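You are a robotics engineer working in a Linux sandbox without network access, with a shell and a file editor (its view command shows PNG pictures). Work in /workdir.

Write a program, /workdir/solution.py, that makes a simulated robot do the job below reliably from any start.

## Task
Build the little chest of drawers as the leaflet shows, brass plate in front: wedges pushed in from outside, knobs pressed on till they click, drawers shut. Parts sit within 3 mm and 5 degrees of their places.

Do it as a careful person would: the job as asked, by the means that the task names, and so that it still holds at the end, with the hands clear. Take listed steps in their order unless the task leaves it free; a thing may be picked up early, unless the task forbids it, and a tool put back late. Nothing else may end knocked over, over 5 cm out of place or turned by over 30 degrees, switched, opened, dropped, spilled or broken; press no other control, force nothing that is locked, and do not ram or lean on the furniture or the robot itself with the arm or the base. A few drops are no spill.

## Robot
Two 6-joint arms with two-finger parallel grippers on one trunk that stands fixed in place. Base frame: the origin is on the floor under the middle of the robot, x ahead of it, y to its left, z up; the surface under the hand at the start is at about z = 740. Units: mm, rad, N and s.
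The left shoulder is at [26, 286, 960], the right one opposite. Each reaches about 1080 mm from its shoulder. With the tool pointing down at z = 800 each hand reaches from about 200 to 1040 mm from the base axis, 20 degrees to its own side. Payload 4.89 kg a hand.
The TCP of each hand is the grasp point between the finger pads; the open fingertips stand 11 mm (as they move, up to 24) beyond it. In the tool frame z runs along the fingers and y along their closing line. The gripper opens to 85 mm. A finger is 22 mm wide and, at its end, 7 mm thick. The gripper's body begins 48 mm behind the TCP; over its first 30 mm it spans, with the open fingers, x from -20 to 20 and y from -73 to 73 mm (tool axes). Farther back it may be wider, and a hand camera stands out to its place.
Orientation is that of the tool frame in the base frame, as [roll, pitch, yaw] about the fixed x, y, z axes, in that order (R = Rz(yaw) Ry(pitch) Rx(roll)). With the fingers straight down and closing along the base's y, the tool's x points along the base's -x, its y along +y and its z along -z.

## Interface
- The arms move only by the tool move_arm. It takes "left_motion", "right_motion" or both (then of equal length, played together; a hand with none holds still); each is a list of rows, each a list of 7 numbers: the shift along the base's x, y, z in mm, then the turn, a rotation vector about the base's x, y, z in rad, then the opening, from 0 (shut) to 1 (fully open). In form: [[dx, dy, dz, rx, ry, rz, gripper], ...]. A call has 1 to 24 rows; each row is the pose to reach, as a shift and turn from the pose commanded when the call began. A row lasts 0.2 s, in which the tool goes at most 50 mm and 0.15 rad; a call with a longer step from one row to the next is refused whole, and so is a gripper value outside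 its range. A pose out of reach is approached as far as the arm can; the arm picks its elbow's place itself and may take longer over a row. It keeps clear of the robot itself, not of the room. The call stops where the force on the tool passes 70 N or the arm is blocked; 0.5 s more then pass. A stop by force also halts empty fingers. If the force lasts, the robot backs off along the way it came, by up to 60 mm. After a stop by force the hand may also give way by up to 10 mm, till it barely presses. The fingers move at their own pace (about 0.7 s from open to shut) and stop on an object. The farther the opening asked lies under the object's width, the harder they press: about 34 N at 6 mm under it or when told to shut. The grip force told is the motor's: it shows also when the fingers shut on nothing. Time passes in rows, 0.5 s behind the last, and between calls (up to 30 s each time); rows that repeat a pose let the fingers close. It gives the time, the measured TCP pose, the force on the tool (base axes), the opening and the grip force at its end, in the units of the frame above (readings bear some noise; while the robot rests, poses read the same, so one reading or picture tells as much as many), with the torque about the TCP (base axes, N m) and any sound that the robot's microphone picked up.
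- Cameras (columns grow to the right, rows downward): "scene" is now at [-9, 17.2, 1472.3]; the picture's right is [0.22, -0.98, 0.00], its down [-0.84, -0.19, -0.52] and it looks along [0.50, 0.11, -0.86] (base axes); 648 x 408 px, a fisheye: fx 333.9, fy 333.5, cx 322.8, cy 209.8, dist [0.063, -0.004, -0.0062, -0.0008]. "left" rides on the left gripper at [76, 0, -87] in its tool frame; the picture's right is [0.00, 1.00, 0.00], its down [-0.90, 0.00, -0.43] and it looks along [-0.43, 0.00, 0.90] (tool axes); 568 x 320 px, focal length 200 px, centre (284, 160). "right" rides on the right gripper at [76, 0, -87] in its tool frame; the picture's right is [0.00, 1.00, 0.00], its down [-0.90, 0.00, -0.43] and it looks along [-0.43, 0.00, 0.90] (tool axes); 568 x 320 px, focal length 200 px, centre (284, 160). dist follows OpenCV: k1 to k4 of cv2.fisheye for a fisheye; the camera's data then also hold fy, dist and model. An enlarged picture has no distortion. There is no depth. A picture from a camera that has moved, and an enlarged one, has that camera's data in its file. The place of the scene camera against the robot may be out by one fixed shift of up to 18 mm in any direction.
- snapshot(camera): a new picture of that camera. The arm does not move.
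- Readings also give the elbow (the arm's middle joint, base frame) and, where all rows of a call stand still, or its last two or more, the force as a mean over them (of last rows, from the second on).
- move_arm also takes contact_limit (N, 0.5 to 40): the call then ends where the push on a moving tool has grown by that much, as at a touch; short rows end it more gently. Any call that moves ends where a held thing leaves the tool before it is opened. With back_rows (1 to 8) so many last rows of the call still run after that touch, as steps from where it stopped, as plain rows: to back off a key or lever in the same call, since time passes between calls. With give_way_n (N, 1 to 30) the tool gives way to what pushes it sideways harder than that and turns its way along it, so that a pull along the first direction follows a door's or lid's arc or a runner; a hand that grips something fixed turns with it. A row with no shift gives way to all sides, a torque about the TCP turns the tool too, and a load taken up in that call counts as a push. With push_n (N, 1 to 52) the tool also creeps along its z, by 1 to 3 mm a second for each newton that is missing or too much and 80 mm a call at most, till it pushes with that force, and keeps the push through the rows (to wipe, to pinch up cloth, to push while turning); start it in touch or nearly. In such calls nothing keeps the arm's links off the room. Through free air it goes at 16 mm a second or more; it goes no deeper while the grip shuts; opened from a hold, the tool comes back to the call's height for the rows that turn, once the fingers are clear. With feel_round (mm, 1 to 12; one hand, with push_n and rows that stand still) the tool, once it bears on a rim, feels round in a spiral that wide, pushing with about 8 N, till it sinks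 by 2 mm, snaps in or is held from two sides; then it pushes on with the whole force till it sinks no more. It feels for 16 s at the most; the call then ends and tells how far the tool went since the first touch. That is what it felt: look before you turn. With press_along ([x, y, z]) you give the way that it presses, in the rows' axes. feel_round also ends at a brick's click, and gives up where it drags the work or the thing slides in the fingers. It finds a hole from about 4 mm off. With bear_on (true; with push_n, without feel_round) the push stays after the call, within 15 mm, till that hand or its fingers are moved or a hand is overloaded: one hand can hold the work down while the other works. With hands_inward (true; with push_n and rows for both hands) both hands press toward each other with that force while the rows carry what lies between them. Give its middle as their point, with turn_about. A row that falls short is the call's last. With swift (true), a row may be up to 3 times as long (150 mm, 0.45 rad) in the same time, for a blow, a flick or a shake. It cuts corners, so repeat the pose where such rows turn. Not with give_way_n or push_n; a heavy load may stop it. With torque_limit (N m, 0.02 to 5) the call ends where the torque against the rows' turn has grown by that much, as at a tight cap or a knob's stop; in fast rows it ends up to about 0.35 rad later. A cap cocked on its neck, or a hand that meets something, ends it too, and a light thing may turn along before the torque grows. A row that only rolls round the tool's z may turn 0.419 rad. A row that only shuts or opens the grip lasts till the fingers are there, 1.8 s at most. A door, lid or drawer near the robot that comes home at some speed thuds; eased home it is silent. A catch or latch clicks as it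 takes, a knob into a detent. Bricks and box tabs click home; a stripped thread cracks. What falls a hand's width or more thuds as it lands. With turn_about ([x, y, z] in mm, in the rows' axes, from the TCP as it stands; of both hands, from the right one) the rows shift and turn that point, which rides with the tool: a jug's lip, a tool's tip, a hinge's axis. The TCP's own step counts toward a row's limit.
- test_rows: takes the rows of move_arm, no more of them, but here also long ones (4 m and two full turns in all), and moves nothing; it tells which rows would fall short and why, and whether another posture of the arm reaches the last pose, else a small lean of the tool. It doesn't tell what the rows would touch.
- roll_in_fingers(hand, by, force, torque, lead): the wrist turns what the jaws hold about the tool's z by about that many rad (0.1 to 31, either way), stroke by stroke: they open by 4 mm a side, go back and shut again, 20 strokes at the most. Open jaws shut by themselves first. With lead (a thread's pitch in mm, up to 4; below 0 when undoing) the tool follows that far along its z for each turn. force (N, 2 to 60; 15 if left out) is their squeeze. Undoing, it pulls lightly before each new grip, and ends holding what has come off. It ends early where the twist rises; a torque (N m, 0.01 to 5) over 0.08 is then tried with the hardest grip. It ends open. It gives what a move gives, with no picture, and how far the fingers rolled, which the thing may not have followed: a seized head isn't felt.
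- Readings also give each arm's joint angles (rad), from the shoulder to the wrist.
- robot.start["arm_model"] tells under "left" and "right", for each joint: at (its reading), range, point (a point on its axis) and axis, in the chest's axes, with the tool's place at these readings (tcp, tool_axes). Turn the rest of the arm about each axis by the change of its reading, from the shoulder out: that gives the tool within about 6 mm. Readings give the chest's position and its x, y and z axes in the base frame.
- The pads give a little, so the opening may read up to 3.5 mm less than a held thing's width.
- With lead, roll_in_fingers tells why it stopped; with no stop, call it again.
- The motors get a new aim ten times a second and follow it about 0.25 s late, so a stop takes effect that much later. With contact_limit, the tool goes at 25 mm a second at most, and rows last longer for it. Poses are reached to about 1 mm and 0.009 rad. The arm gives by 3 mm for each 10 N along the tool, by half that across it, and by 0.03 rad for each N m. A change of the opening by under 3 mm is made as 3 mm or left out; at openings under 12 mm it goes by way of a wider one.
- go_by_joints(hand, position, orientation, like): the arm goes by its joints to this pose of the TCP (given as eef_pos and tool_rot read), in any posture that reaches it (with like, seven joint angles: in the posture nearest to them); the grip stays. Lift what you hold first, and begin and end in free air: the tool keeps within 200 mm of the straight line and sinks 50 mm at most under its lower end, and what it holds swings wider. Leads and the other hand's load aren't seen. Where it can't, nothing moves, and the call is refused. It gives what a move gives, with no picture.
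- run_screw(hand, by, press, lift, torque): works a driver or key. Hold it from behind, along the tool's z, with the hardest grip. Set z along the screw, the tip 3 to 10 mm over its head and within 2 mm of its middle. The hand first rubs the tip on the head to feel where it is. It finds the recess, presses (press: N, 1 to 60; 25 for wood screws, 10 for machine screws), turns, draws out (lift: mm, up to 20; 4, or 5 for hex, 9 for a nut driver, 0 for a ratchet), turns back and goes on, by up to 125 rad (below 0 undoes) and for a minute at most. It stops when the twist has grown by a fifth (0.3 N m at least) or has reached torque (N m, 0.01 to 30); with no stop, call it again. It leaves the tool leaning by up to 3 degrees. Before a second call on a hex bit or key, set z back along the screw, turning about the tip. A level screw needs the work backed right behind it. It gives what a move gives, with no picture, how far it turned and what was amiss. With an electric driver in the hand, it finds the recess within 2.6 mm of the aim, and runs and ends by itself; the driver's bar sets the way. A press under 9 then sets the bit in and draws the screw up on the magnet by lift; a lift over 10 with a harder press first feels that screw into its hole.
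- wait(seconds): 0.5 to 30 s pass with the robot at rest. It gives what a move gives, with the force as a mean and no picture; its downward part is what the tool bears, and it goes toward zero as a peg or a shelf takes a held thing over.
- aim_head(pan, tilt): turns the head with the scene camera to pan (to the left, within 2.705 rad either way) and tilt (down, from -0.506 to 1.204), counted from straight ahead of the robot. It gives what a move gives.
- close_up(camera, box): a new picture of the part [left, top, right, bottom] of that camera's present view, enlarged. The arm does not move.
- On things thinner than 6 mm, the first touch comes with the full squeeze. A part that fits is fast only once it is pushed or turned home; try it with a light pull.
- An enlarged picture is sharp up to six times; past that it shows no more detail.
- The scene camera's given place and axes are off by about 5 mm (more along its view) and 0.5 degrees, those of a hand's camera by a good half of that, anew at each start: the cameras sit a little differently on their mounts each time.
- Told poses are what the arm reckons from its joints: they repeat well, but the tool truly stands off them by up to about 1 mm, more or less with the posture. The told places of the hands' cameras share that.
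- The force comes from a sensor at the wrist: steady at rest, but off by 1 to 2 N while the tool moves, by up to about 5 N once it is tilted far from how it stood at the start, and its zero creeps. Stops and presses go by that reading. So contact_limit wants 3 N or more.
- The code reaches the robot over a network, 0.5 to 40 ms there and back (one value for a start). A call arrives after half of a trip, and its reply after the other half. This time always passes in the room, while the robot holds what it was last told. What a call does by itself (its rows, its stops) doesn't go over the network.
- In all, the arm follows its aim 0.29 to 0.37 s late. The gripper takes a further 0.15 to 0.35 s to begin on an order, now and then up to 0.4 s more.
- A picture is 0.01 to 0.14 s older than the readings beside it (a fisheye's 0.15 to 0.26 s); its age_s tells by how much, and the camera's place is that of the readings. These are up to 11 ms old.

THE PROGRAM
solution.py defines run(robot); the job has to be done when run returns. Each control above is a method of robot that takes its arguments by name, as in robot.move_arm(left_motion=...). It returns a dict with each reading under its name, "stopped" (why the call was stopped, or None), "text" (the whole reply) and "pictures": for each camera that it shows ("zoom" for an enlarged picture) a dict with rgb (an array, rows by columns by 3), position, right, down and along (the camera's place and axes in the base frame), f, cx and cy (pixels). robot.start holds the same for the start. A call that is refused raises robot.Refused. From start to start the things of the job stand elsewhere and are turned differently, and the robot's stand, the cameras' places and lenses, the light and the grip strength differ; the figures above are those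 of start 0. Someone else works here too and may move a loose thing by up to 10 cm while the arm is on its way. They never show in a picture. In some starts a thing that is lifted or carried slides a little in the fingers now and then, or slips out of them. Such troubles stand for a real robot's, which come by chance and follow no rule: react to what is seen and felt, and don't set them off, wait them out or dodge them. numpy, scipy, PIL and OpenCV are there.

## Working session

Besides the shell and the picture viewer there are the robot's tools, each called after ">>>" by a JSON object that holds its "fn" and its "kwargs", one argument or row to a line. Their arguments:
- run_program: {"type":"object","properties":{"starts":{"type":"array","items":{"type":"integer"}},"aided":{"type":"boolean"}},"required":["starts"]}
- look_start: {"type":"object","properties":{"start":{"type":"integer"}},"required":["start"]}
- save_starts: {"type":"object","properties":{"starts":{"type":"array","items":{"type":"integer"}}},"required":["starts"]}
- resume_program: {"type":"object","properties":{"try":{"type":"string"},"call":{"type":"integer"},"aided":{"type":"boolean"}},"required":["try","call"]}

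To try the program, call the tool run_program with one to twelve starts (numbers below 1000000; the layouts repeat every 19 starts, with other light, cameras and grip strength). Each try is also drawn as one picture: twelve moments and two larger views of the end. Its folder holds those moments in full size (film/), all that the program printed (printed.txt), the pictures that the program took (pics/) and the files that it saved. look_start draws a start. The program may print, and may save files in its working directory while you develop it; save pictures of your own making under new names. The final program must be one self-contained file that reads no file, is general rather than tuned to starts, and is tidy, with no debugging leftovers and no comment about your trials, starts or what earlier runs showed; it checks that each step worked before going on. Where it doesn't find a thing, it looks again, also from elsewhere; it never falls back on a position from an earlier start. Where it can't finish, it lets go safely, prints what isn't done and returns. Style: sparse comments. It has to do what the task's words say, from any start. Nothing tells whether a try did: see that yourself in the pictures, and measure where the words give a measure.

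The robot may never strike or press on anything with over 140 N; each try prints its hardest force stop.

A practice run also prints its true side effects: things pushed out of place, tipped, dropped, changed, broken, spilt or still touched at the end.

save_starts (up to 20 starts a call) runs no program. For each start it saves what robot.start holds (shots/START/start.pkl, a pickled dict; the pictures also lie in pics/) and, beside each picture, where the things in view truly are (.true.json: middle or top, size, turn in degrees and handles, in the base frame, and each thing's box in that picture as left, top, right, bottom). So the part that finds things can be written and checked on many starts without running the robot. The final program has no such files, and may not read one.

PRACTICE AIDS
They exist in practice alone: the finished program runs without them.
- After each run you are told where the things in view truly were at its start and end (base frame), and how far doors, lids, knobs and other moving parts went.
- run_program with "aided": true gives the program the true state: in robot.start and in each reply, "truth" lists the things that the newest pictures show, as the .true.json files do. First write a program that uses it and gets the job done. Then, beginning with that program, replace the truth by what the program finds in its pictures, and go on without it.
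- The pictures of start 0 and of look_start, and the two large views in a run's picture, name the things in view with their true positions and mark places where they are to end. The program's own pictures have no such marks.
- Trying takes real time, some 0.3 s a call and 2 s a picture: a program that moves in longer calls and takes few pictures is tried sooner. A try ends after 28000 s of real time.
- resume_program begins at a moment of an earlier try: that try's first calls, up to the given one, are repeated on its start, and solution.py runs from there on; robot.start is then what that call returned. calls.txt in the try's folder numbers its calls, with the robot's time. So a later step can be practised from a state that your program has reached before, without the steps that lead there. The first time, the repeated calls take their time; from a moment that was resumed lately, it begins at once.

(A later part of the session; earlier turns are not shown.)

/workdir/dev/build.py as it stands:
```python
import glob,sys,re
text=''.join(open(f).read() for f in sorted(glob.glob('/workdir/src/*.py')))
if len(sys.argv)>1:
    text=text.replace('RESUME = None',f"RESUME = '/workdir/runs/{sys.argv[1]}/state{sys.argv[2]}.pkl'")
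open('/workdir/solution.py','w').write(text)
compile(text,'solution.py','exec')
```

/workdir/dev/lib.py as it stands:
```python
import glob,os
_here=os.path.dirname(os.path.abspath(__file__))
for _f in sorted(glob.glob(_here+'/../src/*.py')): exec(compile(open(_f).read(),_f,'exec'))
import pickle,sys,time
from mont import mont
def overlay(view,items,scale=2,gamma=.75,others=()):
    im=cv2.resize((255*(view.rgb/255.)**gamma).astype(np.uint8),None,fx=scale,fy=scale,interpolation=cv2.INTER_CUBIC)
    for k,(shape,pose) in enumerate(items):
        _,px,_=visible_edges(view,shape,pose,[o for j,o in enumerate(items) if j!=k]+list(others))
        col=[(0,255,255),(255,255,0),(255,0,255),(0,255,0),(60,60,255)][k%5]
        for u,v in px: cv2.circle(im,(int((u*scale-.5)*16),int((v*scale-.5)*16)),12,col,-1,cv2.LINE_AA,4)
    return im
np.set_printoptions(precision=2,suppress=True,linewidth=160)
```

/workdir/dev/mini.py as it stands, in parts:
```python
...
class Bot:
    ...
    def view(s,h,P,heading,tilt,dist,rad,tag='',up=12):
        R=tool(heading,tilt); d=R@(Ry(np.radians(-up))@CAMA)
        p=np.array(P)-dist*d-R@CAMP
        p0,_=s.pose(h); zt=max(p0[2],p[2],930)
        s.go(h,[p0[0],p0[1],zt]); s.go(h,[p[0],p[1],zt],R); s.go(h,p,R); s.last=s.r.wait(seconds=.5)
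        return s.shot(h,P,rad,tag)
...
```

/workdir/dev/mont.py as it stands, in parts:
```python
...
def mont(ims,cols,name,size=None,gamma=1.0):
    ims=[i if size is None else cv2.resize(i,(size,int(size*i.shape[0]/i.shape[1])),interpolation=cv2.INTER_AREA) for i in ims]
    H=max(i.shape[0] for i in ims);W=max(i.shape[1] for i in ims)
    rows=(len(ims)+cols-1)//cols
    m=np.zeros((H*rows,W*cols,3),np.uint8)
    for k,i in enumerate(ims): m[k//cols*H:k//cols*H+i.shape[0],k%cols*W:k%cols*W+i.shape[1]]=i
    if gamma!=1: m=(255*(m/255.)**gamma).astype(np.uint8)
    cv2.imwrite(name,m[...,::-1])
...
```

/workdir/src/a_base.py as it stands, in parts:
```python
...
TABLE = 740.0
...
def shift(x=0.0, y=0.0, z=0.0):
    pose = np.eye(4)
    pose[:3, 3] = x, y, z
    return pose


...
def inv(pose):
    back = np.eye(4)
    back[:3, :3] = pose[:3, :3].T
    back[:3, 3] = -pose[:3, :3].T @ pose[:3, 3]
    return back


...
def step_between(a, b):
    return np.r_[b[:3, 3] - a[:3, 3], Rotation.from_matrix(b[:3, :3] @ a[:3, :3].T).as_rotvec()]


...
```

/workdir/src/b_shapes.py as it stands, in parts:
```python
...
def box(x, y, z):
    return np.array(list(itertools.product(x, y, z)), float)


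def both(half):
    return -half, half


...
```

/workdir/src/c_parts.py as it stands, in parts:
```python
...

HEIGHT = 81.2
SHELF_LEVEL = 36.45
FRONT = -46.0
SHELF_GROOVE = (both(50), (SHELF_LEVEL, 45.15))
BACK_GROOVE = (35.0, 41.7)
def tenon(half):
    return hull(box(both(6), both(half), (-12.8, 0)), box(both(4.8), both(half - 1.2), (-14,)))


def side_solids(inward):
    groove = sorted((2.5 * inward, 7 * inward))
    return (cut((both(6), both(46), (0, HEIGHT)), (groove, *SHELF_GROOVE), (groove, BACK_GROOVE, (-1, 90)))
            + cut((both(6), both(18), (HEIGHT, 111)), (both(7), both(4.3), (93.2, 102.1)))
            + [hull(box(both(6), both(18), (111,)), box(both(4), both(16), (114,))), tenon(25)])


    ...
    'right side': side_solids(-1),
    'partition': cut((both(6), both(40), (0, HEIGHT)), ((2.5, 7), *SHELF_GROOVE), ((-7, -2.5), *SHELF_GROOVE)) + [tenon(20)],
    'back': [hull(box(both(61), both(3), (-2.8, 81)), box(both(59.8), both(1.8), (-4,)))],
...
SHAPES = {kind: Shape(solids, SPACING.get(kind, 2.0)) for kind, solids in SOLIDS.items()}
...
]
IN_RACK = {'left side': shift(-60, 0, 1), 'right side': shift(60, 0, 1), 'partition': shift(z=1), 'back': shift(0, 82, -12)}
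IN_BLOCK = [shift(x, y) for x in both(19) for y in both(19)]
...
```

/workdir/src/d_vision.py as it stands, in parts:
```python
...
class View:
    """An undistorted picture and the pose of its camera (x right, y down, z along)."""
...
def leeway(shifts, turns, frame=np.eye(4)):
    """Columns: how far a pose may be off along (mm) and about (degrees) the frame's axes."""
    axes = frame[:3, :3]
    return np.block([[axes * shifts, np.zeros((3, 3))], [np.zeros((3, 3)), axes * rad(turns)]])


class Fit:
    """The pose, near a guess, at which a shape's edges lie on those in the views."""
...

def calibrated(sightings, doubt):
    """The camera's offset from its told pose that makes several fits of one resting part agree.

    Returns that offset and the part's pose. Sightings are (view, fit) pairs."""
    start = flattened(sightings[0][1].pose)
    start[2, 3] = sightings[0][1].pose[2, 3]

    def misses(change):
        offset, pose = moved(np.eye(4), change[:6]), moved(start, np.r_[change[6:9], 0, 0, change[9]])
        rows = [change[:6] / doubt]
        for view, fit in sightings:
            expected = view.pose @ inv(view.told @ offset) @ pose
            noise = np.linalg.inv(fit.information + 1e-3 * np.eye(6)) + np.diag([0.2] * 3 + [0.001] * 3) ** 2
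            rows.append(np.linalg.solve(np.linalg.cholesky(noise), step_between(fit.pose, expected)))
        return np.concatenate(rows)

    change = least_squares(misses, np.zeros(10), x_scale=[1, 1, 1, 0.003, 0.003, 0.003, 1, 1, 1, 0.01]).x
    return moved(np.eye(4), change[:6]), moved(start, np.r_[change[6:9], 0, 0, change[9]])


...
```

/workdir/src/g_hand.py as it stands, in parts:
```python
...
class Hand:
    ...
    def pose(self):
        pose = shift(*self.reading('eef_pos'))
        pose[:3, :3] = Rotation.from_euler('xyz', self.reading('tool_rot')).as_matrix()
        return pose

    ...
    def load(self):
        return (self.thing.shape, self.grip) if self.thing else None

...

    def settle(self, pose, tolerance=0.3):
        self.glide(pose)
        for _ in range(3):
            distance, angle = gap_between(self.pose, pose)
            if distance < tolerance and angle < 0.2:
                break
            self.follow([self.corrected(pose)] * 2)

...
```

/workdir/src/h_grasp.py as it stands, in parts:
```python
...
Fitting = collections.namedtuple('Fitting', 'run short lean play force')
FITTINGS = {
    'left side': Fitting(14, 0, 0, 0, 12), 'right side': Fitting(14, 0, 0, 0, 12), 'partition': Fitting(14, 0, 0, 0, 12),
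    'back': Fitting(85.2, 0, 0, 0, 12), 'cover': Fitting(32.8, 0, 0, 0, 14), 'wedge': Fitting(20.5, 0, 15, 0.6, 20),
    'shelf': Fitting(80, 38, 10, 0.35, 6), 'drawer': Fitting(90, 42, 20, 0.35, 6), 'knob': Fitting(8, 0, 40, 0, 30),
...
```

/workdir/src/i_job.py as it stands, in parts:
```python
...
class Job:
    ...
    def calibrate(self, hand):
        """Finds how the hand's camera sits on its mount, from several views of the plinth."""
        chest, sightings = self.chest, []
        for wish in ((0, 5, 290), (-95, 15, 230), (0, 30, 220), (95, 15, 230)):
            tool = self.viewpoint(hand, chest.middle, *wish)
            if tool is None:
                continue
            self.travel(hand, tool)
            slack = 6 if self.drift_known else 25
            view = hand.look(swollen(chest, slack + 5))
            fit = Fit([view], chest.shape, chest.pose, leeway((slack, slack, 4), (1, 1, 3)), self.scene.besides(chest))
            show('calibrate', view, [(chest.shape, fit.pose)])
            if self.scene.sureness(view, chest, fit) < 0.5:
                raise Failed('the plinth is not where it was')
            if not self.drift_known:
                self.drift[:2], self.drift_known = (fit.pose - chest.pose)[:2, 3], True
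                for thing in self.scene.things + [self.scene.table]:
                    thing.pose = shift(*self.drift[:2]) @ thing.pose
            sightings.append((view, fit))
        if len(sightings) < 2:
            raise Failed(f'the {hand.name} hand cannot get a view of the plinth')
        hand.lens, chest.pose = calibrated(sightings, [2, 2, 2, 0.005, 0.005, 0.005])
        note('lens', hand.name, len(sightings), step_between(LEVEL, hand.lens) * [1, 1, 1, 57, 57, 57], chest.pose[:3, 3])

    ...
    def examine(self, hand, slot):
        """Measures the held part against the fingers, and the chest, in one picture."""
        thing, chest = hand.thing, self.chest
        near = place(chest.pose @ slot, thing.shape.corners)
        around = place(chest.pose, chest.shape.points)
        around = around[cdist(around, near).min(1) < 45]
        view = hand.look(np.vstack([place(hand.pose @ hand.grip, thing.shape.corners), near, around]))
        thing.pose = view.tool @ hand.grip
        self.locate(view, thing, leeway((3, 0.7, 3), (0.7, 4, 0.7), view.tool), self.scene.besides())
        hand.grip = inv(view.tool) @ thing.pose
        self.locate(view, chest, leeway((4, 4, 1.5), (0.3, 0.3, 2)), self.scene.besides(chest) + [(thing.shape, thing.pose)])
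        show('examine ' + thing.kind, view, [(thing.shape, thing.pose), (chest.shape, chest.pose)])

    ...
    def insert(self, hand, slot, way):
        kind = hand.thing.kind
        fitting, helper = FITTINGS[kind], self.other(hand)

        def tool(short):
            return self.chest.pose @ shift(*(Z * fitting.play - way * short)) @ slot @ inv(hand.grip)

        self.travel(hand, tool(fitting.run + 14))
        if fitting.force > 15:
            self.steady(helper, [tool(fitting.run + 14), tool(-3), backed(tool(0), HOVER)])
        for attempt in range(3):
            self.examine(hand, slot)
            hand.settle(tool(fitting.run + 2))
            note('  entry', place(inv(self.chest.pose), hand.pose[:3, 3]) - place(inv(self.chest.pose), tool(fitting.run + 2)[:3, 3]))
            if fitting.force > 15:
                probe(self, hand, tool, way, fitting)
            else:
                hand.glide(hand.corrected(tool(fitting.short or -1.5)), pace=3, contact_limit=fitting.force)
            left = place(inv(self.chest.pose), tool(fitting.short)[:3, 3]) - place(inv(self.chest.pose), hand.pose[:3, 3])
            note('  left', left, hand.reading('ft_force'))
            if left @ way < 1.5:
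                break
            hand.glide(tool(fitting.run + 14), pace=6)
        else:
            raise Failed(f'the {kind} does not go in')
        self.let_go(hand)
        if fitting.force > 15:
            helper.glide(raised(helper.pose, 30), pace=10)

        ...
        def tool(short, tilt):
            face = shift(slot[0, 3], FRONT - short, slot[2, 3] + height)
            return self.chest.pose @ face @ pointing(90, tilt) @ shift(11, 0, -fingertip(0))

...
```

>>> {"fn": "run_program", "kwargs": {
  "starts": [13,8]
}}

```text
start 13: the program ran to its end; ended at 117 s after 63 calls; force stops 0; side effects: chest left is still touched; picture: runs/009_start13/film.png
truly, at the start (base frame, mm): chest plinth middle [618.0, 128.0, 749.0], turned 140.0 degrees; left chest side middle [891.0, 210.0, 813.0], turned -143.0 degrees; right chest side middle [796.0, 137.0, 813.0], turned -143.0 degrees; chest partition middle [843.0, 173.0, 796.0], turned -143.0 degrees; chest backboard middle [893.0, 108.0, 789.0], turned -143.0 degrees; chest shelf middle [335.0, -95.0, 744.0], turned 56.0 degrees; chest shelf middle [453.0, -179.0, 744.0], turned -134.0 degrees; chest cover board middle [805.0, 349.0, 757.0], turned -134.0 degrees; tusk wedge middle [741.0, -50.0, 747.0], turned -103.0 degrees; tusk wedge middle [672.0, -180.0, 747.0], turned 44.0 degrees; small drawer middle [498.0, 79.0, 758.0], turned -128.0 degrees; small drawer middle [382.0, 22.0, 758.0], turned -146.0 degrees; small drawer middle [595.0, -55.0, 758.0], turned -141.0 degrees; small drawer middle [483.0, -92.0, 758.0], turned -124.0 degrees; drawer knob middle [509.0, -228.0, 763.0], turned -127.0 degrees; drawer knob middle [539.0, -251.0, 763.0], turned -127.0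 degrees
truly, at the end (base frame, mm): chest plinth middle [646.0, 139.0, 749.0], turned -72.0 degrees; left chest side middle [626.0, 200.0, 835.0], turned -72.0 degrees; right chest side middle [796.0, 137.0, 813.0], turned -143.0 degrees; chest partition middle [843.0, 173.0, 796.0], turned -143.0 degrees; chest backboard middle [893.0, 108.0, 789.0], turned -143.0 degrees; chest shelf middle [335.0, -95.0, 744.0], turned 56.0 degrees; chest shelf middle [453.0, -179.0, 744.0], turned -134.0 degrees; chest cover board middle [805.0, 349.0, 757.0], turned -134.0 degrees; tusk wedge middle [741.0, -50.0, 747.0], turned -103.0 degrees; tusk wedge middle [672.0, -180.0, 747.0], turned 44.0 degrees; small drawer middle [498.0, 79.0, 758.0], turned -128.0 degrees; small drawer middle [382.0, 22.0, 758.0], turned -146.0 degrees; small drawer middle [595.0, -55.0, 758.0], turned -141.0 degrees; small drawer middle [483.0, -92.0, 758.0], turned -124.0 degrees; drawer knob middle [509.0, -228.0, 763.0], turned -127.0 degrees; drawer knob middle [539.0, -251.0, 763.0], turned -127.0 degrees
missing {}
lens left 4 [ 1.61 -2.67  0.99  0.32  0.23  0.19] [617.75 127.28 756.15]
site 5.63 []
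site at [644. 140. 758.] -71.43
take plinth left 0.22 [617.75 127.28 756.15]
  locate plinth 0.84 536 [0.13 0.3  0.29 0.03 0.04 0.03]
  at grasp [-0.07 -0.12 -0.73] [-0.4  0.6  0.7]
  width 51.1 [-0.7  1.6  1.7]
  down -1.5 [-0.4  0.5 -2. ]
  locate plinth 0.8 533 [ 0.91 -1.06 -1.33 -0.    0.05  0.04]
== call 32 clock 72.5 real 80: left side
take left side left 0.5 [893.56 208.43 762.19]
  locate left side 0.69 194 [-2.73  1.42 -0.42 -0.04 -0.04 -0.31]
  at grasp [-0.53 -0.29  0.45] [-1.4  0.4  0.4]
  width 12.1 [-1.2  0.3  0.2]
  locate left side 0.84 184 [ 0.12 -0.34 -0.06  0.19  0.06  0.13]
  locate plinth 0.83 495 [ 0.14 -0.09 -0.57 -0.03  0.02 -0.01]
  entry [-0.43  0.34 -0.08]
  left [-0.32 -0.1  -1.92] [-1.7  1.2  6.4]
  locate left side 0.84 184 [-0.16 -0.21  0.12 -0.09  0.07  0.03]
  locate plinth 0.82 495 [ 0.41  0.1   0.1  -0.   -0.01 -0.11]
  entry [-0.58  0.26 -0.64]
  left [-0.17 -0.34 -1.66] [-1.8  0.8  5.8]
  locate left side 0.84 184 [ 0.02 -0.04  0.   -0.03 -0.01 -0.  ]
  locate plinth 0.81 495 [ 0.22  0.02  0.06 -0.   -0.01 -0.12]
  entry [0.2 0.6 0.3]
  left [ 0.05  0.14 -1.9 ] [-1.7  1.   6.3]
Not done: the left side does not go in

start 8: the program ran to its end; ended at 117 s after 66 calls; force stops 0; side effects: chest right is still touched; picture: runs/009_start8/film.png
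truly, at the start (base frame, mm): chest plinth middle [659.0, 116.0, 749.0], turned -135.0 degrees; left chest side middle [943.0, 275.0, 813.0], turned -136.0 degrees; right chest side middle [857.0, 192.0, 813.0], turned -136.0 degrees; chest partition middle [900.0, 233.0, 796.0], turned -136.0 degrees; chest backboard middle [957.0, 174.0, 789.0], turned -136.0 degrees; chest shelf middle [308.0, -78.0, 744.0], turned 134.0 degrees; chest shelf middle [424.0, -157.0, 744.0], turned -130.0 degrees; chest cover board middle [759.0, 338.0, 757.0], turned -143.0 degrees; tusk wedge middle [683.0, -7.0, 747.0], turned 138.0 degrees; tusk wedge middle [610.0, -161.0, 747.0], turned -163.0 degrees; small drawer middle [477.0, 110.0, 758.0], turned -134.0 degrees; small drawer middle [425.0, -19.0, 758.0], turned -153.0 degrees; small drawer middle [539.0, -1.0, 758.0], turned -115.0 degrees; small drawer middle [510.0, -106.0, 758.0], turned -125.0 degrees; drawer knob middle [509.0, -210.0, 763.0], turned -144.0 degrees; drawer knob middle [531.0, -241.0, 763.0], turned -144.0 degrees
truly, at the end (base frame, mm): chest plinth middle [656.0, 115.0, 749.0], turned -132.0 degrees; left chest side middle [699.0, 162.0, 809.0], turned -132.0 degrees; right chest side middle [614.0, 66.0, 822.0], turned -132.0 degrees; chest partition middle [900.0, 233.0, 796.0], turned -136.0 degrees; chest backboard middle [957.0, 174.0, 789.0], turned -136.0 degrees; chest shelf middle [308.0, -78.0, 744.0], turned 134.0 degrees; chest shelf middle [424.0, -157.0, 744.0], turned -130.0 degrees; chest cover board middle [759.0, 338.0, 757.0], turned -143.0 degrees; tusk wedge middle [683.0, -7.0, 747.0], turned 138.0 degrees; tusk wedge middle [610.0, -161.0, 747.0], turned -163.0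 degrees; small drawer middle [477.0, 110.0, 758.0], turned -134.0 degrees; small drawer middle [425.0, -19.0, 758.0], turned -153.0 degrees; small drawer middle [539.0, -1.0, 758.0], turned -115.0 degrees; small drawer middle [510.0, -106.0, 758.0], turned -125.0 degrees; drawer knob middle [509.0, -210.0, 763.0], turned -144.0 degrees; drawer knob middle [531.0, -241.0, 763.0], turned -144.0 degrees
missing {}
lens left 4 [ 1.89 -0.69 -4.55 -0.17 -0.03 -0.19] [658.29 115.56 757.57]
site 6.5 []
site at [656. 116. 758.] -131.84
take plinth left 0.02 [658.29 115.56 757.57]
  locate plinth 0.74 534 [-0.05 -0.22  0.24  0.01 -0.02 -0.01]
  at grasp [-0.18  0.05 -0.21] [ 0.2 -0.2  0.3]
  width 51.3 [ 0.1 -0.2  2.2]
  down -0.25 [ 0.4  0.3 -0.7]
  locate plinth 0.74 531 [-0.65 -1.57  0.13  0.01 -0.03 -0.07]
== call 27 clock 61.9 real 68: left side
take left side left 0.93 [944.52 271.71 761.98]
  locate left side 0.65 209 [-2.38  2.27  0.33  0.04 -0.01 -0.2 ]
  at grasp [-0.52  0.11  0.69] [ 0.3 -1.   1. ]
  width 11.9 [ 0.9 -1.   1.4]
  locate left side 0.81 196 [-1.92  1.41  0.28  0.96  0.39 -0.11]
  locate plinth 0.75 494 [-0.21  0.22 -0.39  0.03 -0.03  0.05]
  entry [-0.03 -0.11  0.  ]
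  left [  0.06  -0.53 -13.1 ] [ 0.2 -0.1  2.5]
  locate left side 0.82 196 [-0.35 -0.11 -0.17 -0.01  0.32  0.12]
  locate plinth 0.75 502 [-0.08 -0.04 -0.18 -0.   -0.03  0.02]
  entry [-0.04 -0.73  0.69]
  left [ 0.09 -0.4  -0.49] [ 0.9 -1.2  5.9]
  locate plinth 0.74 506 [ 0.26 -0.85 -0.25 -0.02  0.01 -0.12]
  locate left side 0.74 209 [-0.55 -0.38  1.02 -0.06 -0.05  0.1 ]
  sits [-0.37 -0.62  1.79  0.09  0.25  0.3 ]
== call 53 clock 97.5 real 116: right side
take right side left 0.24 [855.59 190.63 762.24]
  locate right side 0.65 175 [-0.01 -0.18  0.28  0.04  0.03  0.12]
  at grasp [-0.19 -0.74 -0.24] [0.1 0.  0.6]
  width 11.9 [0.7 0.5 1. ]
  locate right side 0.65 182 [ 0.18 -0.56 -0.47  0.31 -0.06  0.26]
  locate plinth 0.67 760 [ 0.09  0.08  0.77 -0.    0.12 -0.01]
Not done: the left hand was stopped: it fell short
```

```bash
cd /workdir && ls runs/009_start13 runs/009_start13/seen runs/009_start8/seen; cat runs/009_start13/calls.txt | cut -c1-200 | tail -36; cat dev/mont.py
```

```text
runs/009_start13:
calls.txt
film
film.png
pics
printed.txt
seen
solution.py
start.pkl
state32.pkl

runs/009_start13/seen:
0008_overview.jpg
0010_calibrate.jpg
0012_calibrate.jpg
0014_calibrate.jpg
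0016_calibrate.jpg
0019_inspect_plinth.jpg
0032_inspect_plinth.jpg
0034_inspect_left_side.jpg
0043_examine_left_side.jpg
0050_examine_left_side.jpg
0057_examine_left_side.jpg

runs/009_start8/seen:
0008_overview.jpg
0010_calibrate.jpg
0012_calibrate.jpg
0014_calibrate.jpg
0016_calibrate.jpg
0018_inspect_plinth.jpg
0027_inspect_plinth.jpg
0029_inspect_left_side.jpg
0038_examine_left_side.jpg
0045_examine_left_side.jpg
0053_verify_left_side.jpg
0055_inspect_right_side.jpg
0064_examine_right_side.jpg
28 66.5 s move_arm
29 69.5 s move_arm
30 70.8 s move_arm
31 72.5 s move_arm
32 72.5 s close_up
33 76.6 s move_arm
34 76.6 s close_up
35 78.4 s move_arm
36 79.5 s move_arm
37 80.6 s move_arm
38 81.7 s move_arm
39 83.6 s move_arm
40 84.9 s move_arm
41 86.6 s move_arm
42 90.9 s move_arm
43 90.9 s close_up
44 92.3 s move_arm
45 93.4 s move_arm
46 94.5 s move_arm
47 95.6 s move_arm
48 97.7 s move_arm
49 99.6 s move_arm
50 99.6 s close_up
51 101.0 s move_arm
52 102.1 s move_arm
53 103.2 s move_arm
54 104.3 s move_arm
55 106.4 s move_arm
56 108.3 s move_arm
57 108.3 s close_up
58 109.6 s move_arm
59 110.7 s move_arm
60 111.8 s move_arm
61 112.9 s move_arm
62 115.0 s move_arm
63 116.9 s move_arm
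import sys,numpy as np,cv2
def mont(ims,cols,name,size=None,gamma=1.0):
    ims=[i if size is None else cv2.resize(i,(size,int(size*i.shape[0]/i.shape[1])),interpolation=cv2.INTER_AREA) for i in ims]
    H=max(i.shape[0] for i in ims);W=max(i.shape[1] for i in ims)
    rows=(len(ims)+cols-1)//cols
    m=np.zeros((H*rows,W*cols,3),np.uint8)
    for k,i in enumerate(ims): m[k//cols*H:k//cols*H+i.shape[0],k%cols*W:k%cols*W+i.shape[1]]=i
    if gamma!=1: m=(255*(m/255.)**gamma).astype(np.uint8)
    cv2.imwrite(name,m[...,::-1])
if __name__=='__main__':
    name,cols,size=sys.argv[1],int(sys.argv[2]),int(sys.argv[3])
    mont([cv2.imread(f)[...,::-1] for f in sys.argv[4:]],cols,name,size or None,0.8)
```

View /workdir/runs/009_start13/film.png

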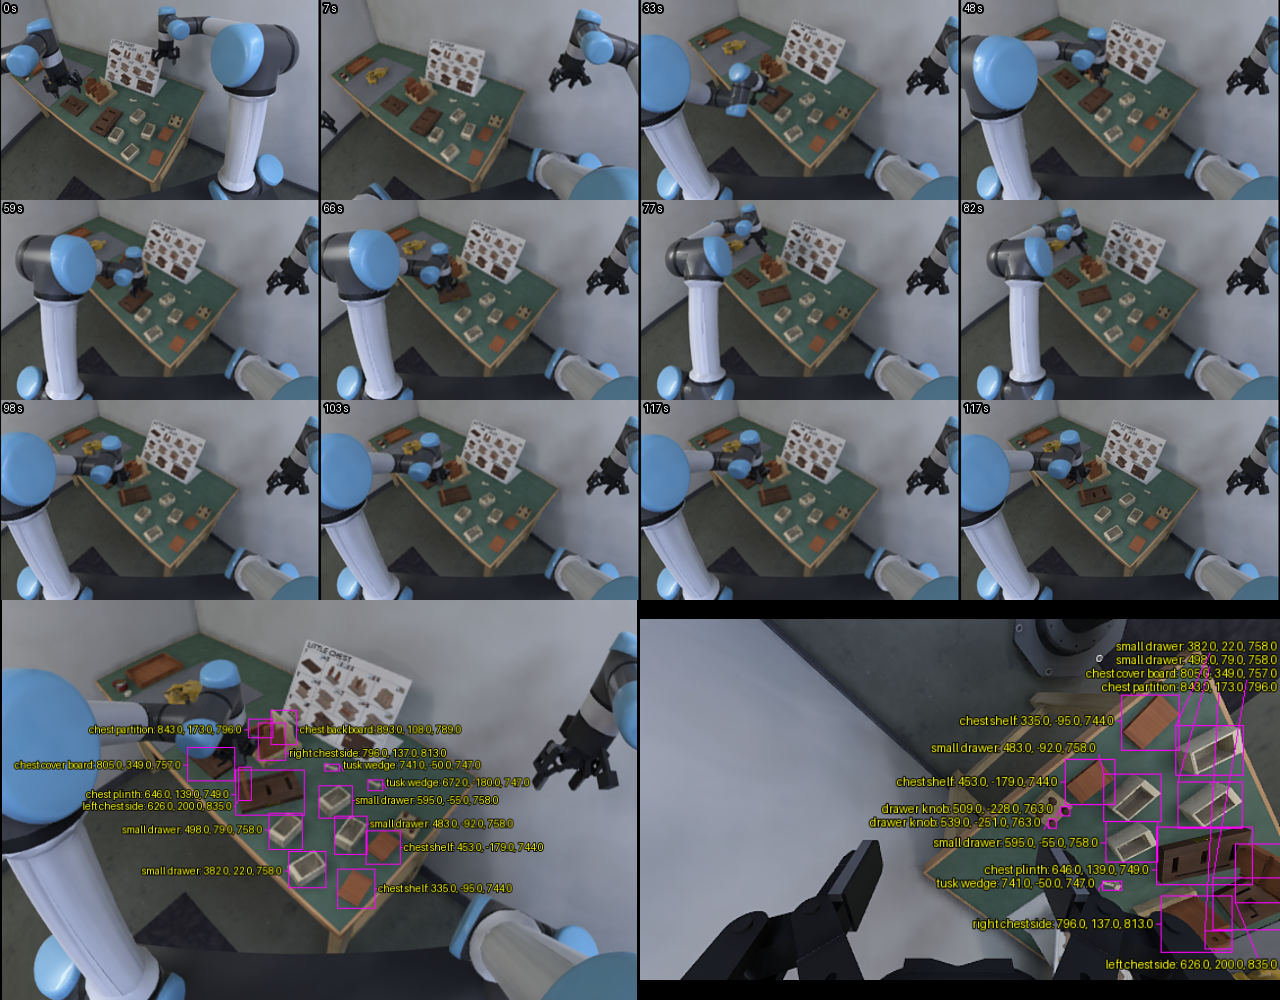

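```bash
cd /workdir && python3 dev/mont.py pics/m.png 2 900 runs/009_start13/seen/0043_examine_left_side.jpg runs/009_start8/seen/0038_examine_left_side.jpg runs/009_start8/seen/0053_verify_left_side.jpg runs/009_start8/seen/0064_examine_right_side.jpg; ls runs/009_start8/pics; python3 - <<'E'
import json,glob
f=glob.glob('/workdir/shots/8/pics/*scene.true.json')+glob.glob('/workdir/shots/8/*scene.true.json')
t=json.load(open(f[0]))
for x in (t if isinstance(t,list) else t['things']): print(x)
E
```

```text
000_left.json
000_left.png
000_right.json
000_right.png
000_scene.json
000_scene.png
006_zoom.json
006_zoom.png
007_zoom.json
007_zoom.png
008_zoom.json
008_zoom.png
009_zoom.json
009_zoom.png
012_zoom.json
012_zoom.png
014_zoom.json
014_zoom.png
017_zoom.json
017_zoom.png
019_zoom.json
019_zoom.png
022_zoom.json
022_zoom.png
033_zoom.json
033_zoom.png
036_zoom.json
036_zoom.png
047_zoom.json
047_zoom.png
055_zoom.json
055_zoom.png
065_zoom.json
065_zoom.png
067_zoom.json
067_zoom.png
079_zoom.json
079_zoom.png
{'name': 'chest plinth', 'centre': [659.0, 116.0, 749.0], 'size': [184.0, 112.0, 18.0], 'yaw': -135.0, 'tilt': 0, 'foot_top_z': [740.0, 758.0], 'box': [269, 167, 336, 223]}
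{'name': 'left chest side', 'centre': [943.0, 275.0, 813.0], 'size': [12.0, 92.0, 128.0], 'yaw': -136.0, 'tilt': 0, 'foot_top_z': [749.0, 877.0], 'box': [254, 103, 279, 136]}
{'name': 'right chest side', 'centre': [857.0, 192.0, 813.0], 'size': [12.0, 92.0, 128.0], 'yaw': -136.0, 'tilt': 0, 'foot_top_z': [749.0, 877.0], 'box': [273, 117, 299, 153]}
{'name': 'chest partition', 'centre': [900.0, 233.0, 796.0], 'size': [12.0, 80.0, 95.0], 'yaw': -136.0, 'tilt': 0, 'foot_top_z': [749.0, 844.0], 'box': [264, 114, 286, 144]}
{'name': 'chest backboard', 'centre': [957.0, 174.0, 789.0], 'size': [122.0, 6.0, 85.0], 'yaw': -136.0, 'tilt': 0, 'foot_top_z': [746.0, 831.0], 'box': [285, 105, 308, 138]}
{'name': 'chest shelf', 'centre': [308.0, -78.0, 744.0], 'size': [58.0, 80.0, 8.0], 'yaw': 134.0, 'tilt': 0, 'foot_top_z': [740.0, 748.0], 'box': [344, 291, 385, 330]}
{'name': 'chest shelf', 'centre': [424.0, -157.0, 744.0], 'size': [58.0, 80.0, 8.0], 'yaw': -130.0, 'tilt': 0, 'foot_top_z': [740.0, 748.0], 'box': [377, 253, 413, 288]}
{'name': 'chest cover board', 'centre': [759.0, 338.0, 757.0], 'size': [192.0, 112.0, 34.0], 'yaw': -143.0, 'tilt': 0, 'foot_top_z': [740.0, 774.0], 'box': [214, 144, 267, 194]}
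{'name': 'tusk wedge', 'centre': [683.0, -7.0, 747.0], 'size': [44.0, 14.0, 14.0], 'yaw': 138.0, 'tilt': 0, 'foot_top_z': [740.0, 754.0]}
{'name': 'tusk wedge', 'centre': [610.0, -161.0, 747.0], 'size': [44.0, 14.0, 14.0], 'yaw': -163.0, 'tilt': 0, 'foot_top_z': [740.0, 754.0], 'box': [389, 207, 398, 222]}
{'name': 'small drawer', 'centre': [477.0, 110.0, 758.0], 'size': [51.0, 36.0, 80.0], 'yaw': -134.0, 'tilt': 90, 'foot_top_z': [740.0, 776.0], 'box': [277, 226, 312, 260]}
{'name': 'small drawer', 'centre': [425.0, -19.0, 758.0], 'size': [51.0, 36.0, 80.0], 'yaw': -153.0, 'tilt': 90, 'foot_top_z': [740.0, 776.0], 'box': [324, 248, 361, 280]}
{'name': 'small drawer', 'centre': [539.0, -1.0, 758.0], 'size': [51.0, 36.0, 80.0], 'yaw': -115.0, 'tilt': 90, 'foot_top_z': [740.0, 776.0], 'box': [323, 210, 354, 245]}
{'name': 'small drawer', 'centre': [510.0, -106.0, 758.0], 'size': [51.0, 36.0, 80.0], 'yaw': -125.0, 'tilt': 90, 'foot_top_z': [740.0, 776.0], 'box': [360, 222, 394, 257]}
{'name': 'drawer knob', 'centre': [509.0, -210.0, 763.0], 'size': [15.0, 15.0, 26.0], 'yaw': -144.0, 'tilt': 0, 'foot_top_z': [750.0, 776.0]}
{'name': 'drawer knob', 'centre': [531.0, -241.0, 763.0], 'size': [15.0, 15.0, 26.0], 'yaw': -144.0, 'tilt': 0, 'foot_top_z': [750.0, 776.0]}
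```

View /workdir/pics/m.png

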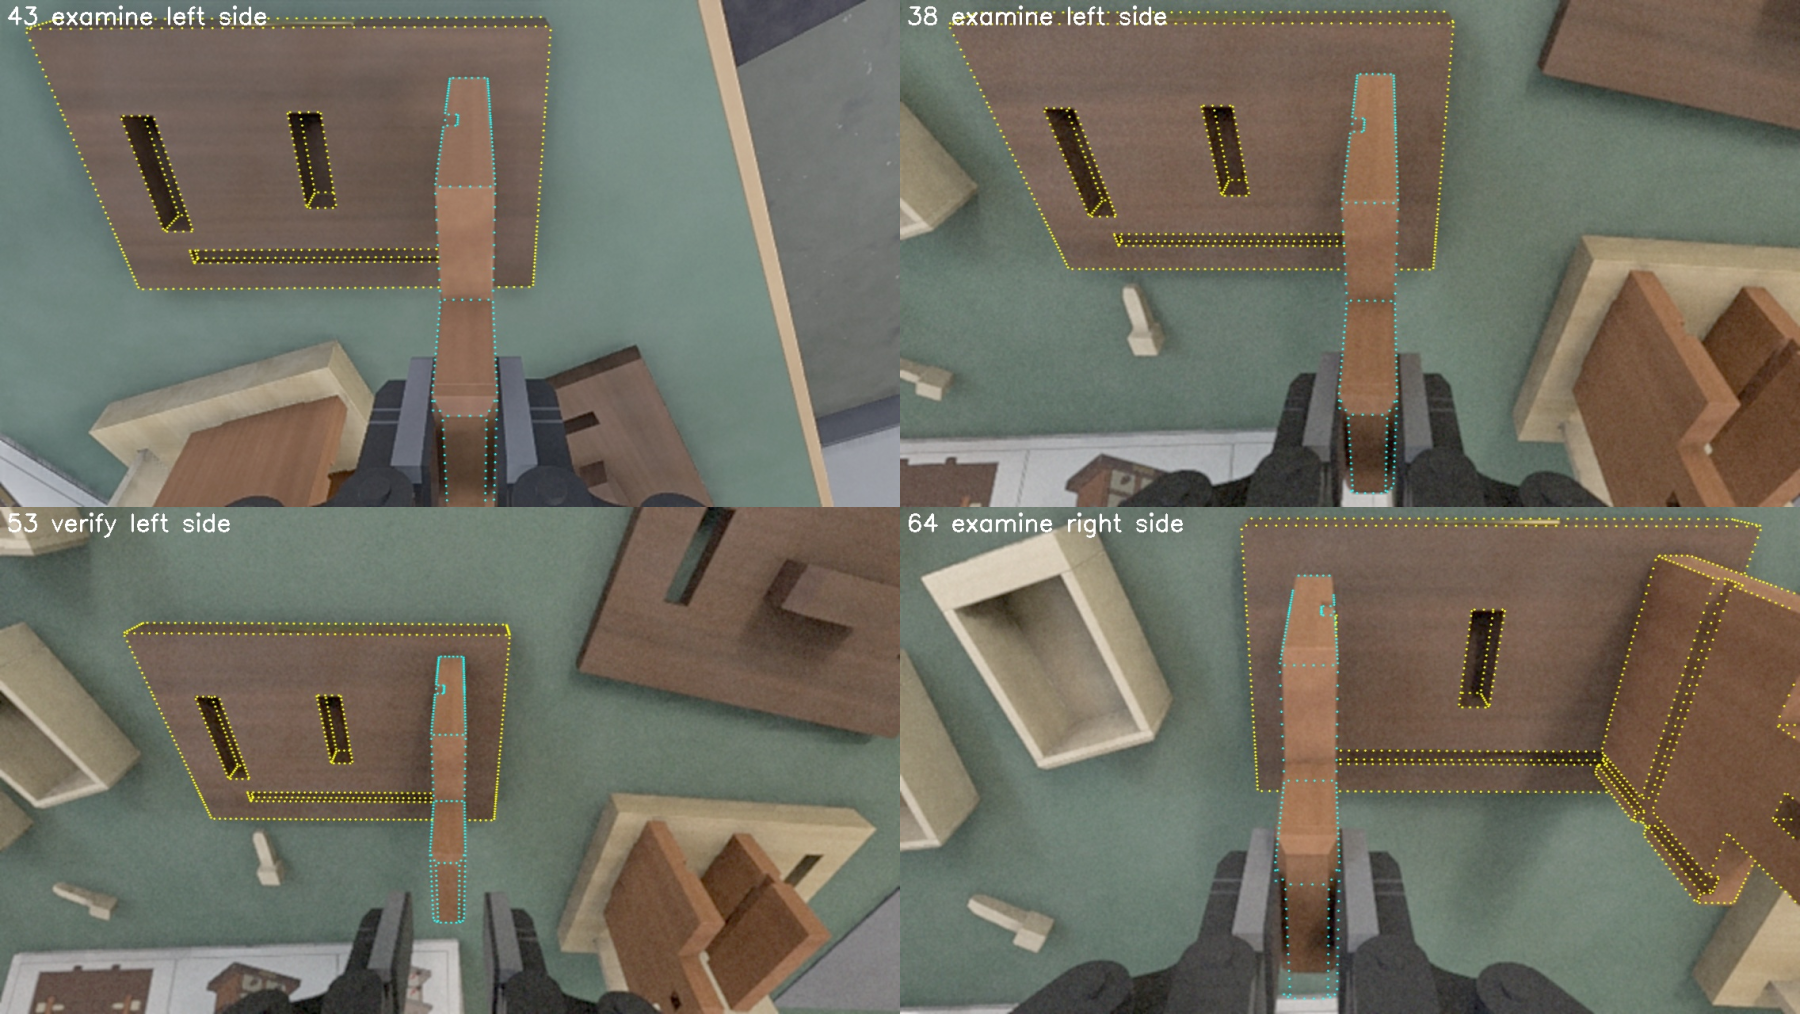

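```bash
cd /workdir && cat dev/ortho.py; cat runs/009_start8/pics/079_zoom.json; cat >> dev/lib.py <<'E'
import json
from PIL import Image
def load_pic(path):
    d=json.load(open(path+'.json')); d['rgb']=np.array(Image.open(path+'.png').convert('RGB'))
    return d
E
cat > dev/t12.py <<'E'
from lib import *
st=pickle.load(open('runs/009_start8/state53.pkl','rb')); start=pickle.load(open('runs/009_start8/start.pkl','rb'))
p=load_pic('runs/009_start8/pics/079_zoom'); print({k:v for k,v in p.items() if k!='rgb'},p['rgb'].shape)
E
python3 dev/t12.py
```

```text
import numpy as np,cv2,pickle
from mini import *
def K(p): return np.array([p['right'],p['down'],p['along']]),np.array(p['position'])
def proj(p,P):
    A,c=K(p); q=(P-c)@A.T
    return np.stack([p['cx']+p['f']*q[...,0]/q[...,2],p['cy']+p['f']*q[...,1]/q[...,2]],-1)
def ortho(p,o,ex,ey,xr,yr,s=4,grid=10,gamma=.7):
    xs=np.arange(xr[0],xr[1],1/s); ys=np.arange(yr[1],yr[0],-1/s)
    P=np.array(o)+xs[None,:,None]*np.array(ex)+ys[:,None,None]*np.array(ey)
    uv=proj(p,P).astype(np.float32)-.5
    im=cv2.remap(p['rgb'],uv[...,0],uv[...,1],cv2.INTER_CUBIC)
    im=(255*(im/255.)**gamma).astype(np.uint8)
    for x in range(int(np.ceil(xr[0]/grid))*grid,xr[1],grid):
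        for y in range(int(np.ceil(yr[0]/grid))*grid,yr[1],grid):
            cv2.circle(im,(int((x-xr[0])*s),int((yr[1]-y)*s)),1 if x and y else 2,(0,255,255),-1)
    return im
{"position": [549.1, 121.6, 976.7], "right": [0.6703, 0.7421, -0.0043], "down": [0.6411, -0.5762, 0.5069], "along": [0.3737, -0.3425, -0.862], "f": 368.4, "cx": 263.8, "cy": 165.5, "age_s": 0.053}{'position': [549.1, 121.6, 976.7], 'right': [0.6703, 0.7421, -0.0043], 'down': [0.6411, -0.5762, 0.5069], 'along': [0.3737, -0.3425, -0.862], 'f': 368.4, 'cx': 263.8, 'cy': 165.5, 'age_s': 0.053} (320, 568, 3)
```

```bash
cd /workdir && cat > dev/t12.py <<'E'
from lib import *
st=pickle.load(open('runs/009_start8/state53.pkl','rb')); start=pickle.load(open('runs/009_start8/start.pkl','rb'))
p=load_pic('runs/009_start8/pics/079_zoom')
v=View(p,st['hands'][0]['lens'])
chest=[p for k,p in st['things'] if k=='plinth'][0]
f=Fit([v],SHAPES['plinth'],chest,leeway((3,3,3),(.3,.3,2)))
print(f.match,step_between(chest,f.pose))
chest=f.pose
R=chest@shift(64,0,28)
ims=[]
for sp in [((3,3,3),(1,1,1)),((1.5,10,14),(8,1,1))]:
    g=Fit([v],SHAPES['right side'],R,leeway(*sp,chest))
    print(g.match,g.count,step_between(shift(64,0,28),inv(chest)@g.pose)*[1,1,1,57,57,57])
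    L=Fit([v],SHAPES['left side'],chest@shift(-64),leeway((2,2,3),(1,1,1),chest))
    print('L',L.match,L.count,step_between(shift(-64),inv(chest)@L.pose)*[1,1,1,57,57,57])
    ims.append(overlay(v,[(SHAPES['right side'],g.pose),(SHAPES['left side'],L.pose)],3))
mont(ims[1:],1,'pics/m.png')
E
python3 dev/t12.py
```

```text
0.504605036303623 [ 0.18  0.04  0.25  0.   -0.   -0.  ]
0.6093937338648938 189 [ 1.71  1.39 -0.94  0.21 -0.02  0.28]
L 0.6564628408225552 394 [ 0.24 -0.2   0.73 -0.15 -0.22  0.37]
0.798479729056423 167 [ 1.33  2.72 -5.77  1.79  0.23  0.33]
L 0.6564628408225552 394 [ 0.24 -0.2   0.73 -0.15 -0.22  0.37]
```

View /workdir/pics/m.png

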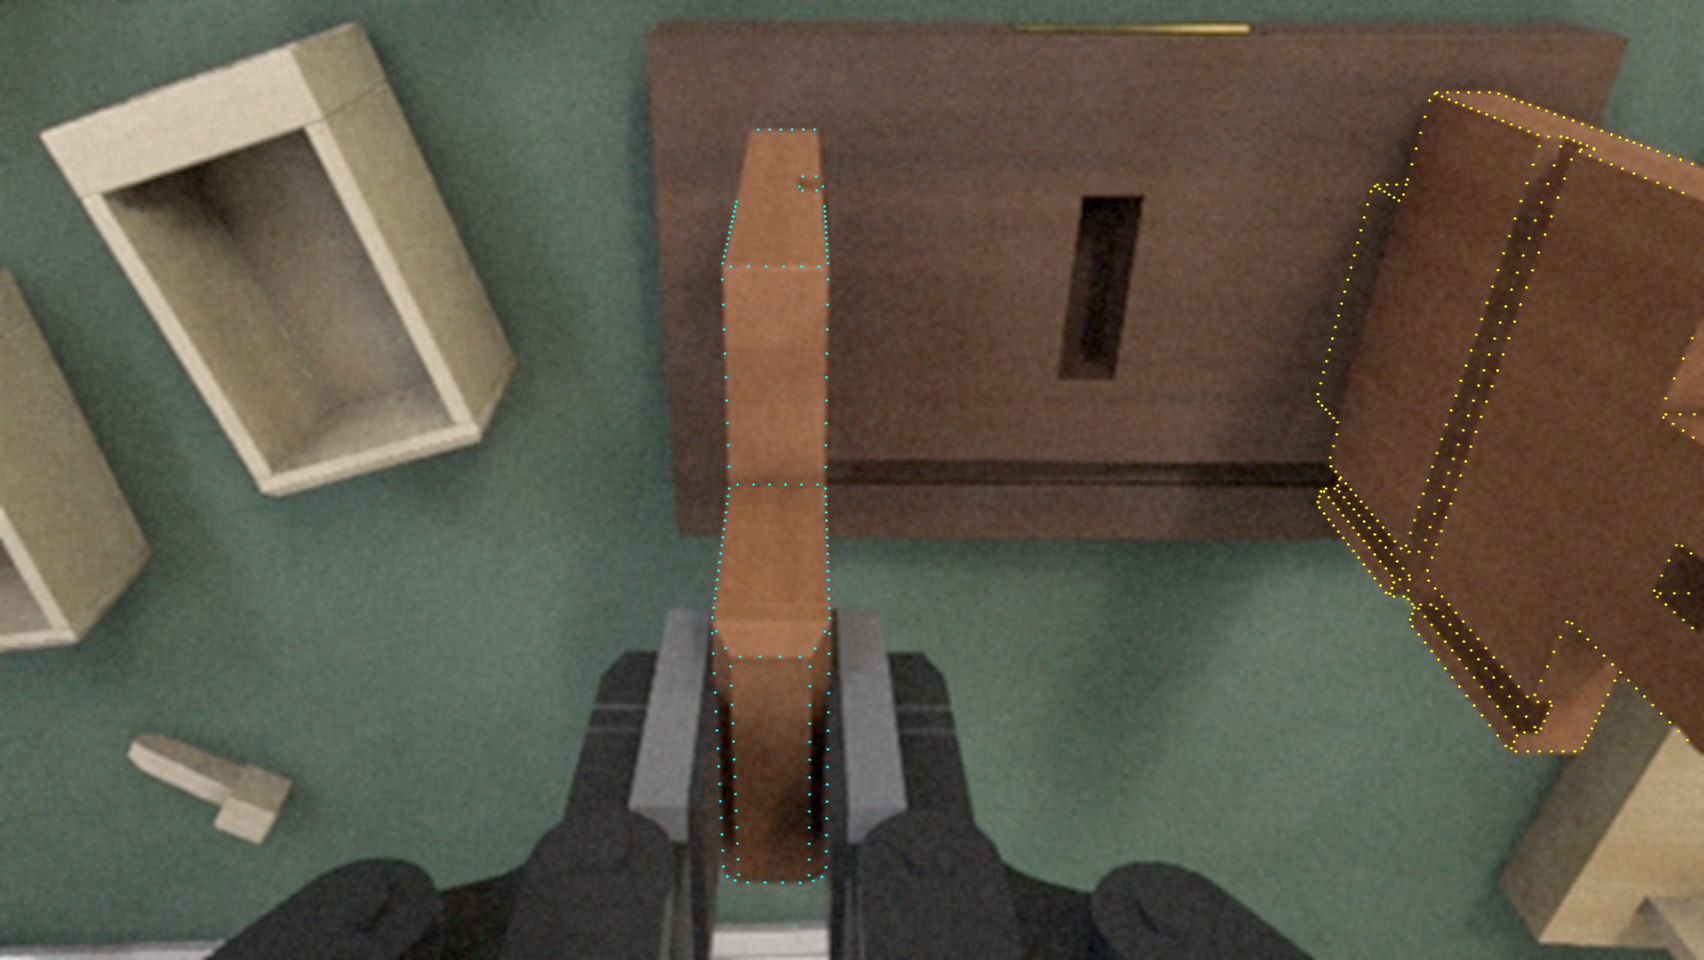

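```bash
cd /workdir && python3 - <<'E'
import re
def sub(f,a,b,n=1):
    t=open(f).read(); assert a in t,(f,a); open(f,'w').write(t.replace(a,b))
c='src/c_parts.py'
sub(c,"HEIGHT = 81.2\nSHELF_LEVEL = 36.45","HEIGHT = 82.0\nSHOULDER = 0.8\nSHELF_LEVEL = 37.25")
sub(c,"(SHELF_LEVEL, 45.15)","(SHELF_LEVEL, SHELF_LEVEL + 8.7)")
sub(c,"both(half), (-12.8, 0)), box(both(4.8), both(half - 1.2), (-14,))","both(half), (-12, SHOULDER)), box(both(4.8), both(half - 1.2), (-13.2,))")
sub(c,"both(46), (0, HEIGHT))","both(46), (SHOULDER, HEIGHT))")
sub(c,"both(40), (0, HEIGHT))","both(40), (SHOULDER, HEIGHT))")
sub(c,"(HEIGHT, 111)), (both(7), both(4.3), (93.2, 102.1)))","(HEIGHT, 111.8)), (both(7), both(4.3), (94, 102.9)))")
sub(c,"both(18), (111,)), box(both(4), both(16), (114,)))","both(18), (111.8,)), box(both(4), both(16), (114.8,)))")
sub(c,"shift(-60, 0, 1), 'right side': shift(60, 0, 1), 'partition': shift(z=1)","shift(-60), 'right side': shift(60), 'partition': shift()")
sub('src/d_vision.py',"rows = [change[:6] / doubt]","rows = [change[:6] / doubt, [(pose[2, 3] - height) / 0.3]]")
sub('src/d_vision.py',"def calibrated(sightings, doubt):","def calibrated(sightings, doubt, height):")
j='src/i_job.py'
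sub(j,"0.005, 0.005, 0.005])","0.005, 0.005, 0.005], TABLE + 18)")
sub(j,"leeway((3, 0.7, 3), (0.7, 4, 0.7), view.tool)","leeway((9, 0.9, 9), (0.7, 7, 0.7), view.tool)")
sub(j,"fitting.run + 14","fitting.run + 18")
sub(j,"for attempt in range(3):","for attempt in range(4):")
sub(j,"hand.settle(tool(fitting.run + 2))","hand.settle(tool(fitting.run + 3))")
sub(j,"tool(fitting.run + 2)[:3, 3]","tool(fitting.run + 3)[:3, 3]")
sub(j,"if left @ way < 1.5:","if left @ way < 2:")
sub(j,"fitting.force > 15","kind in ('wedge', 'knob')")
h='src/h_grasp.py'
sub(h,"Fitting(14, 0, 0, 0, 12)","Fitting(13.2, 0, 0, 0, 20)")
sub(h,"Fitting(85.2, 0, 0, 0, 12)","Fitting(86, 0, 0, 0, 16)")
sub(h,"Fitting(32.8, 0, 0, 0, 14)","Fitting(32.8, 0, 0, 0, 20)")
sub('src/g_hand.py',"tolerance=0.3","tolerance=0.45")
E
cat > dev/sub.py <<'E'
def sub(f,a,b):
    f='/workdir/src/'+[n for n in __import__('os').listdir('/workdir/src') if n.startswith(f)][0]
    t=open(f).read(); assert a in t,(f,a); open(f,'w').write(t.replace(a,b))
E
python3 dev/build.py
```

```text
(no output)
```

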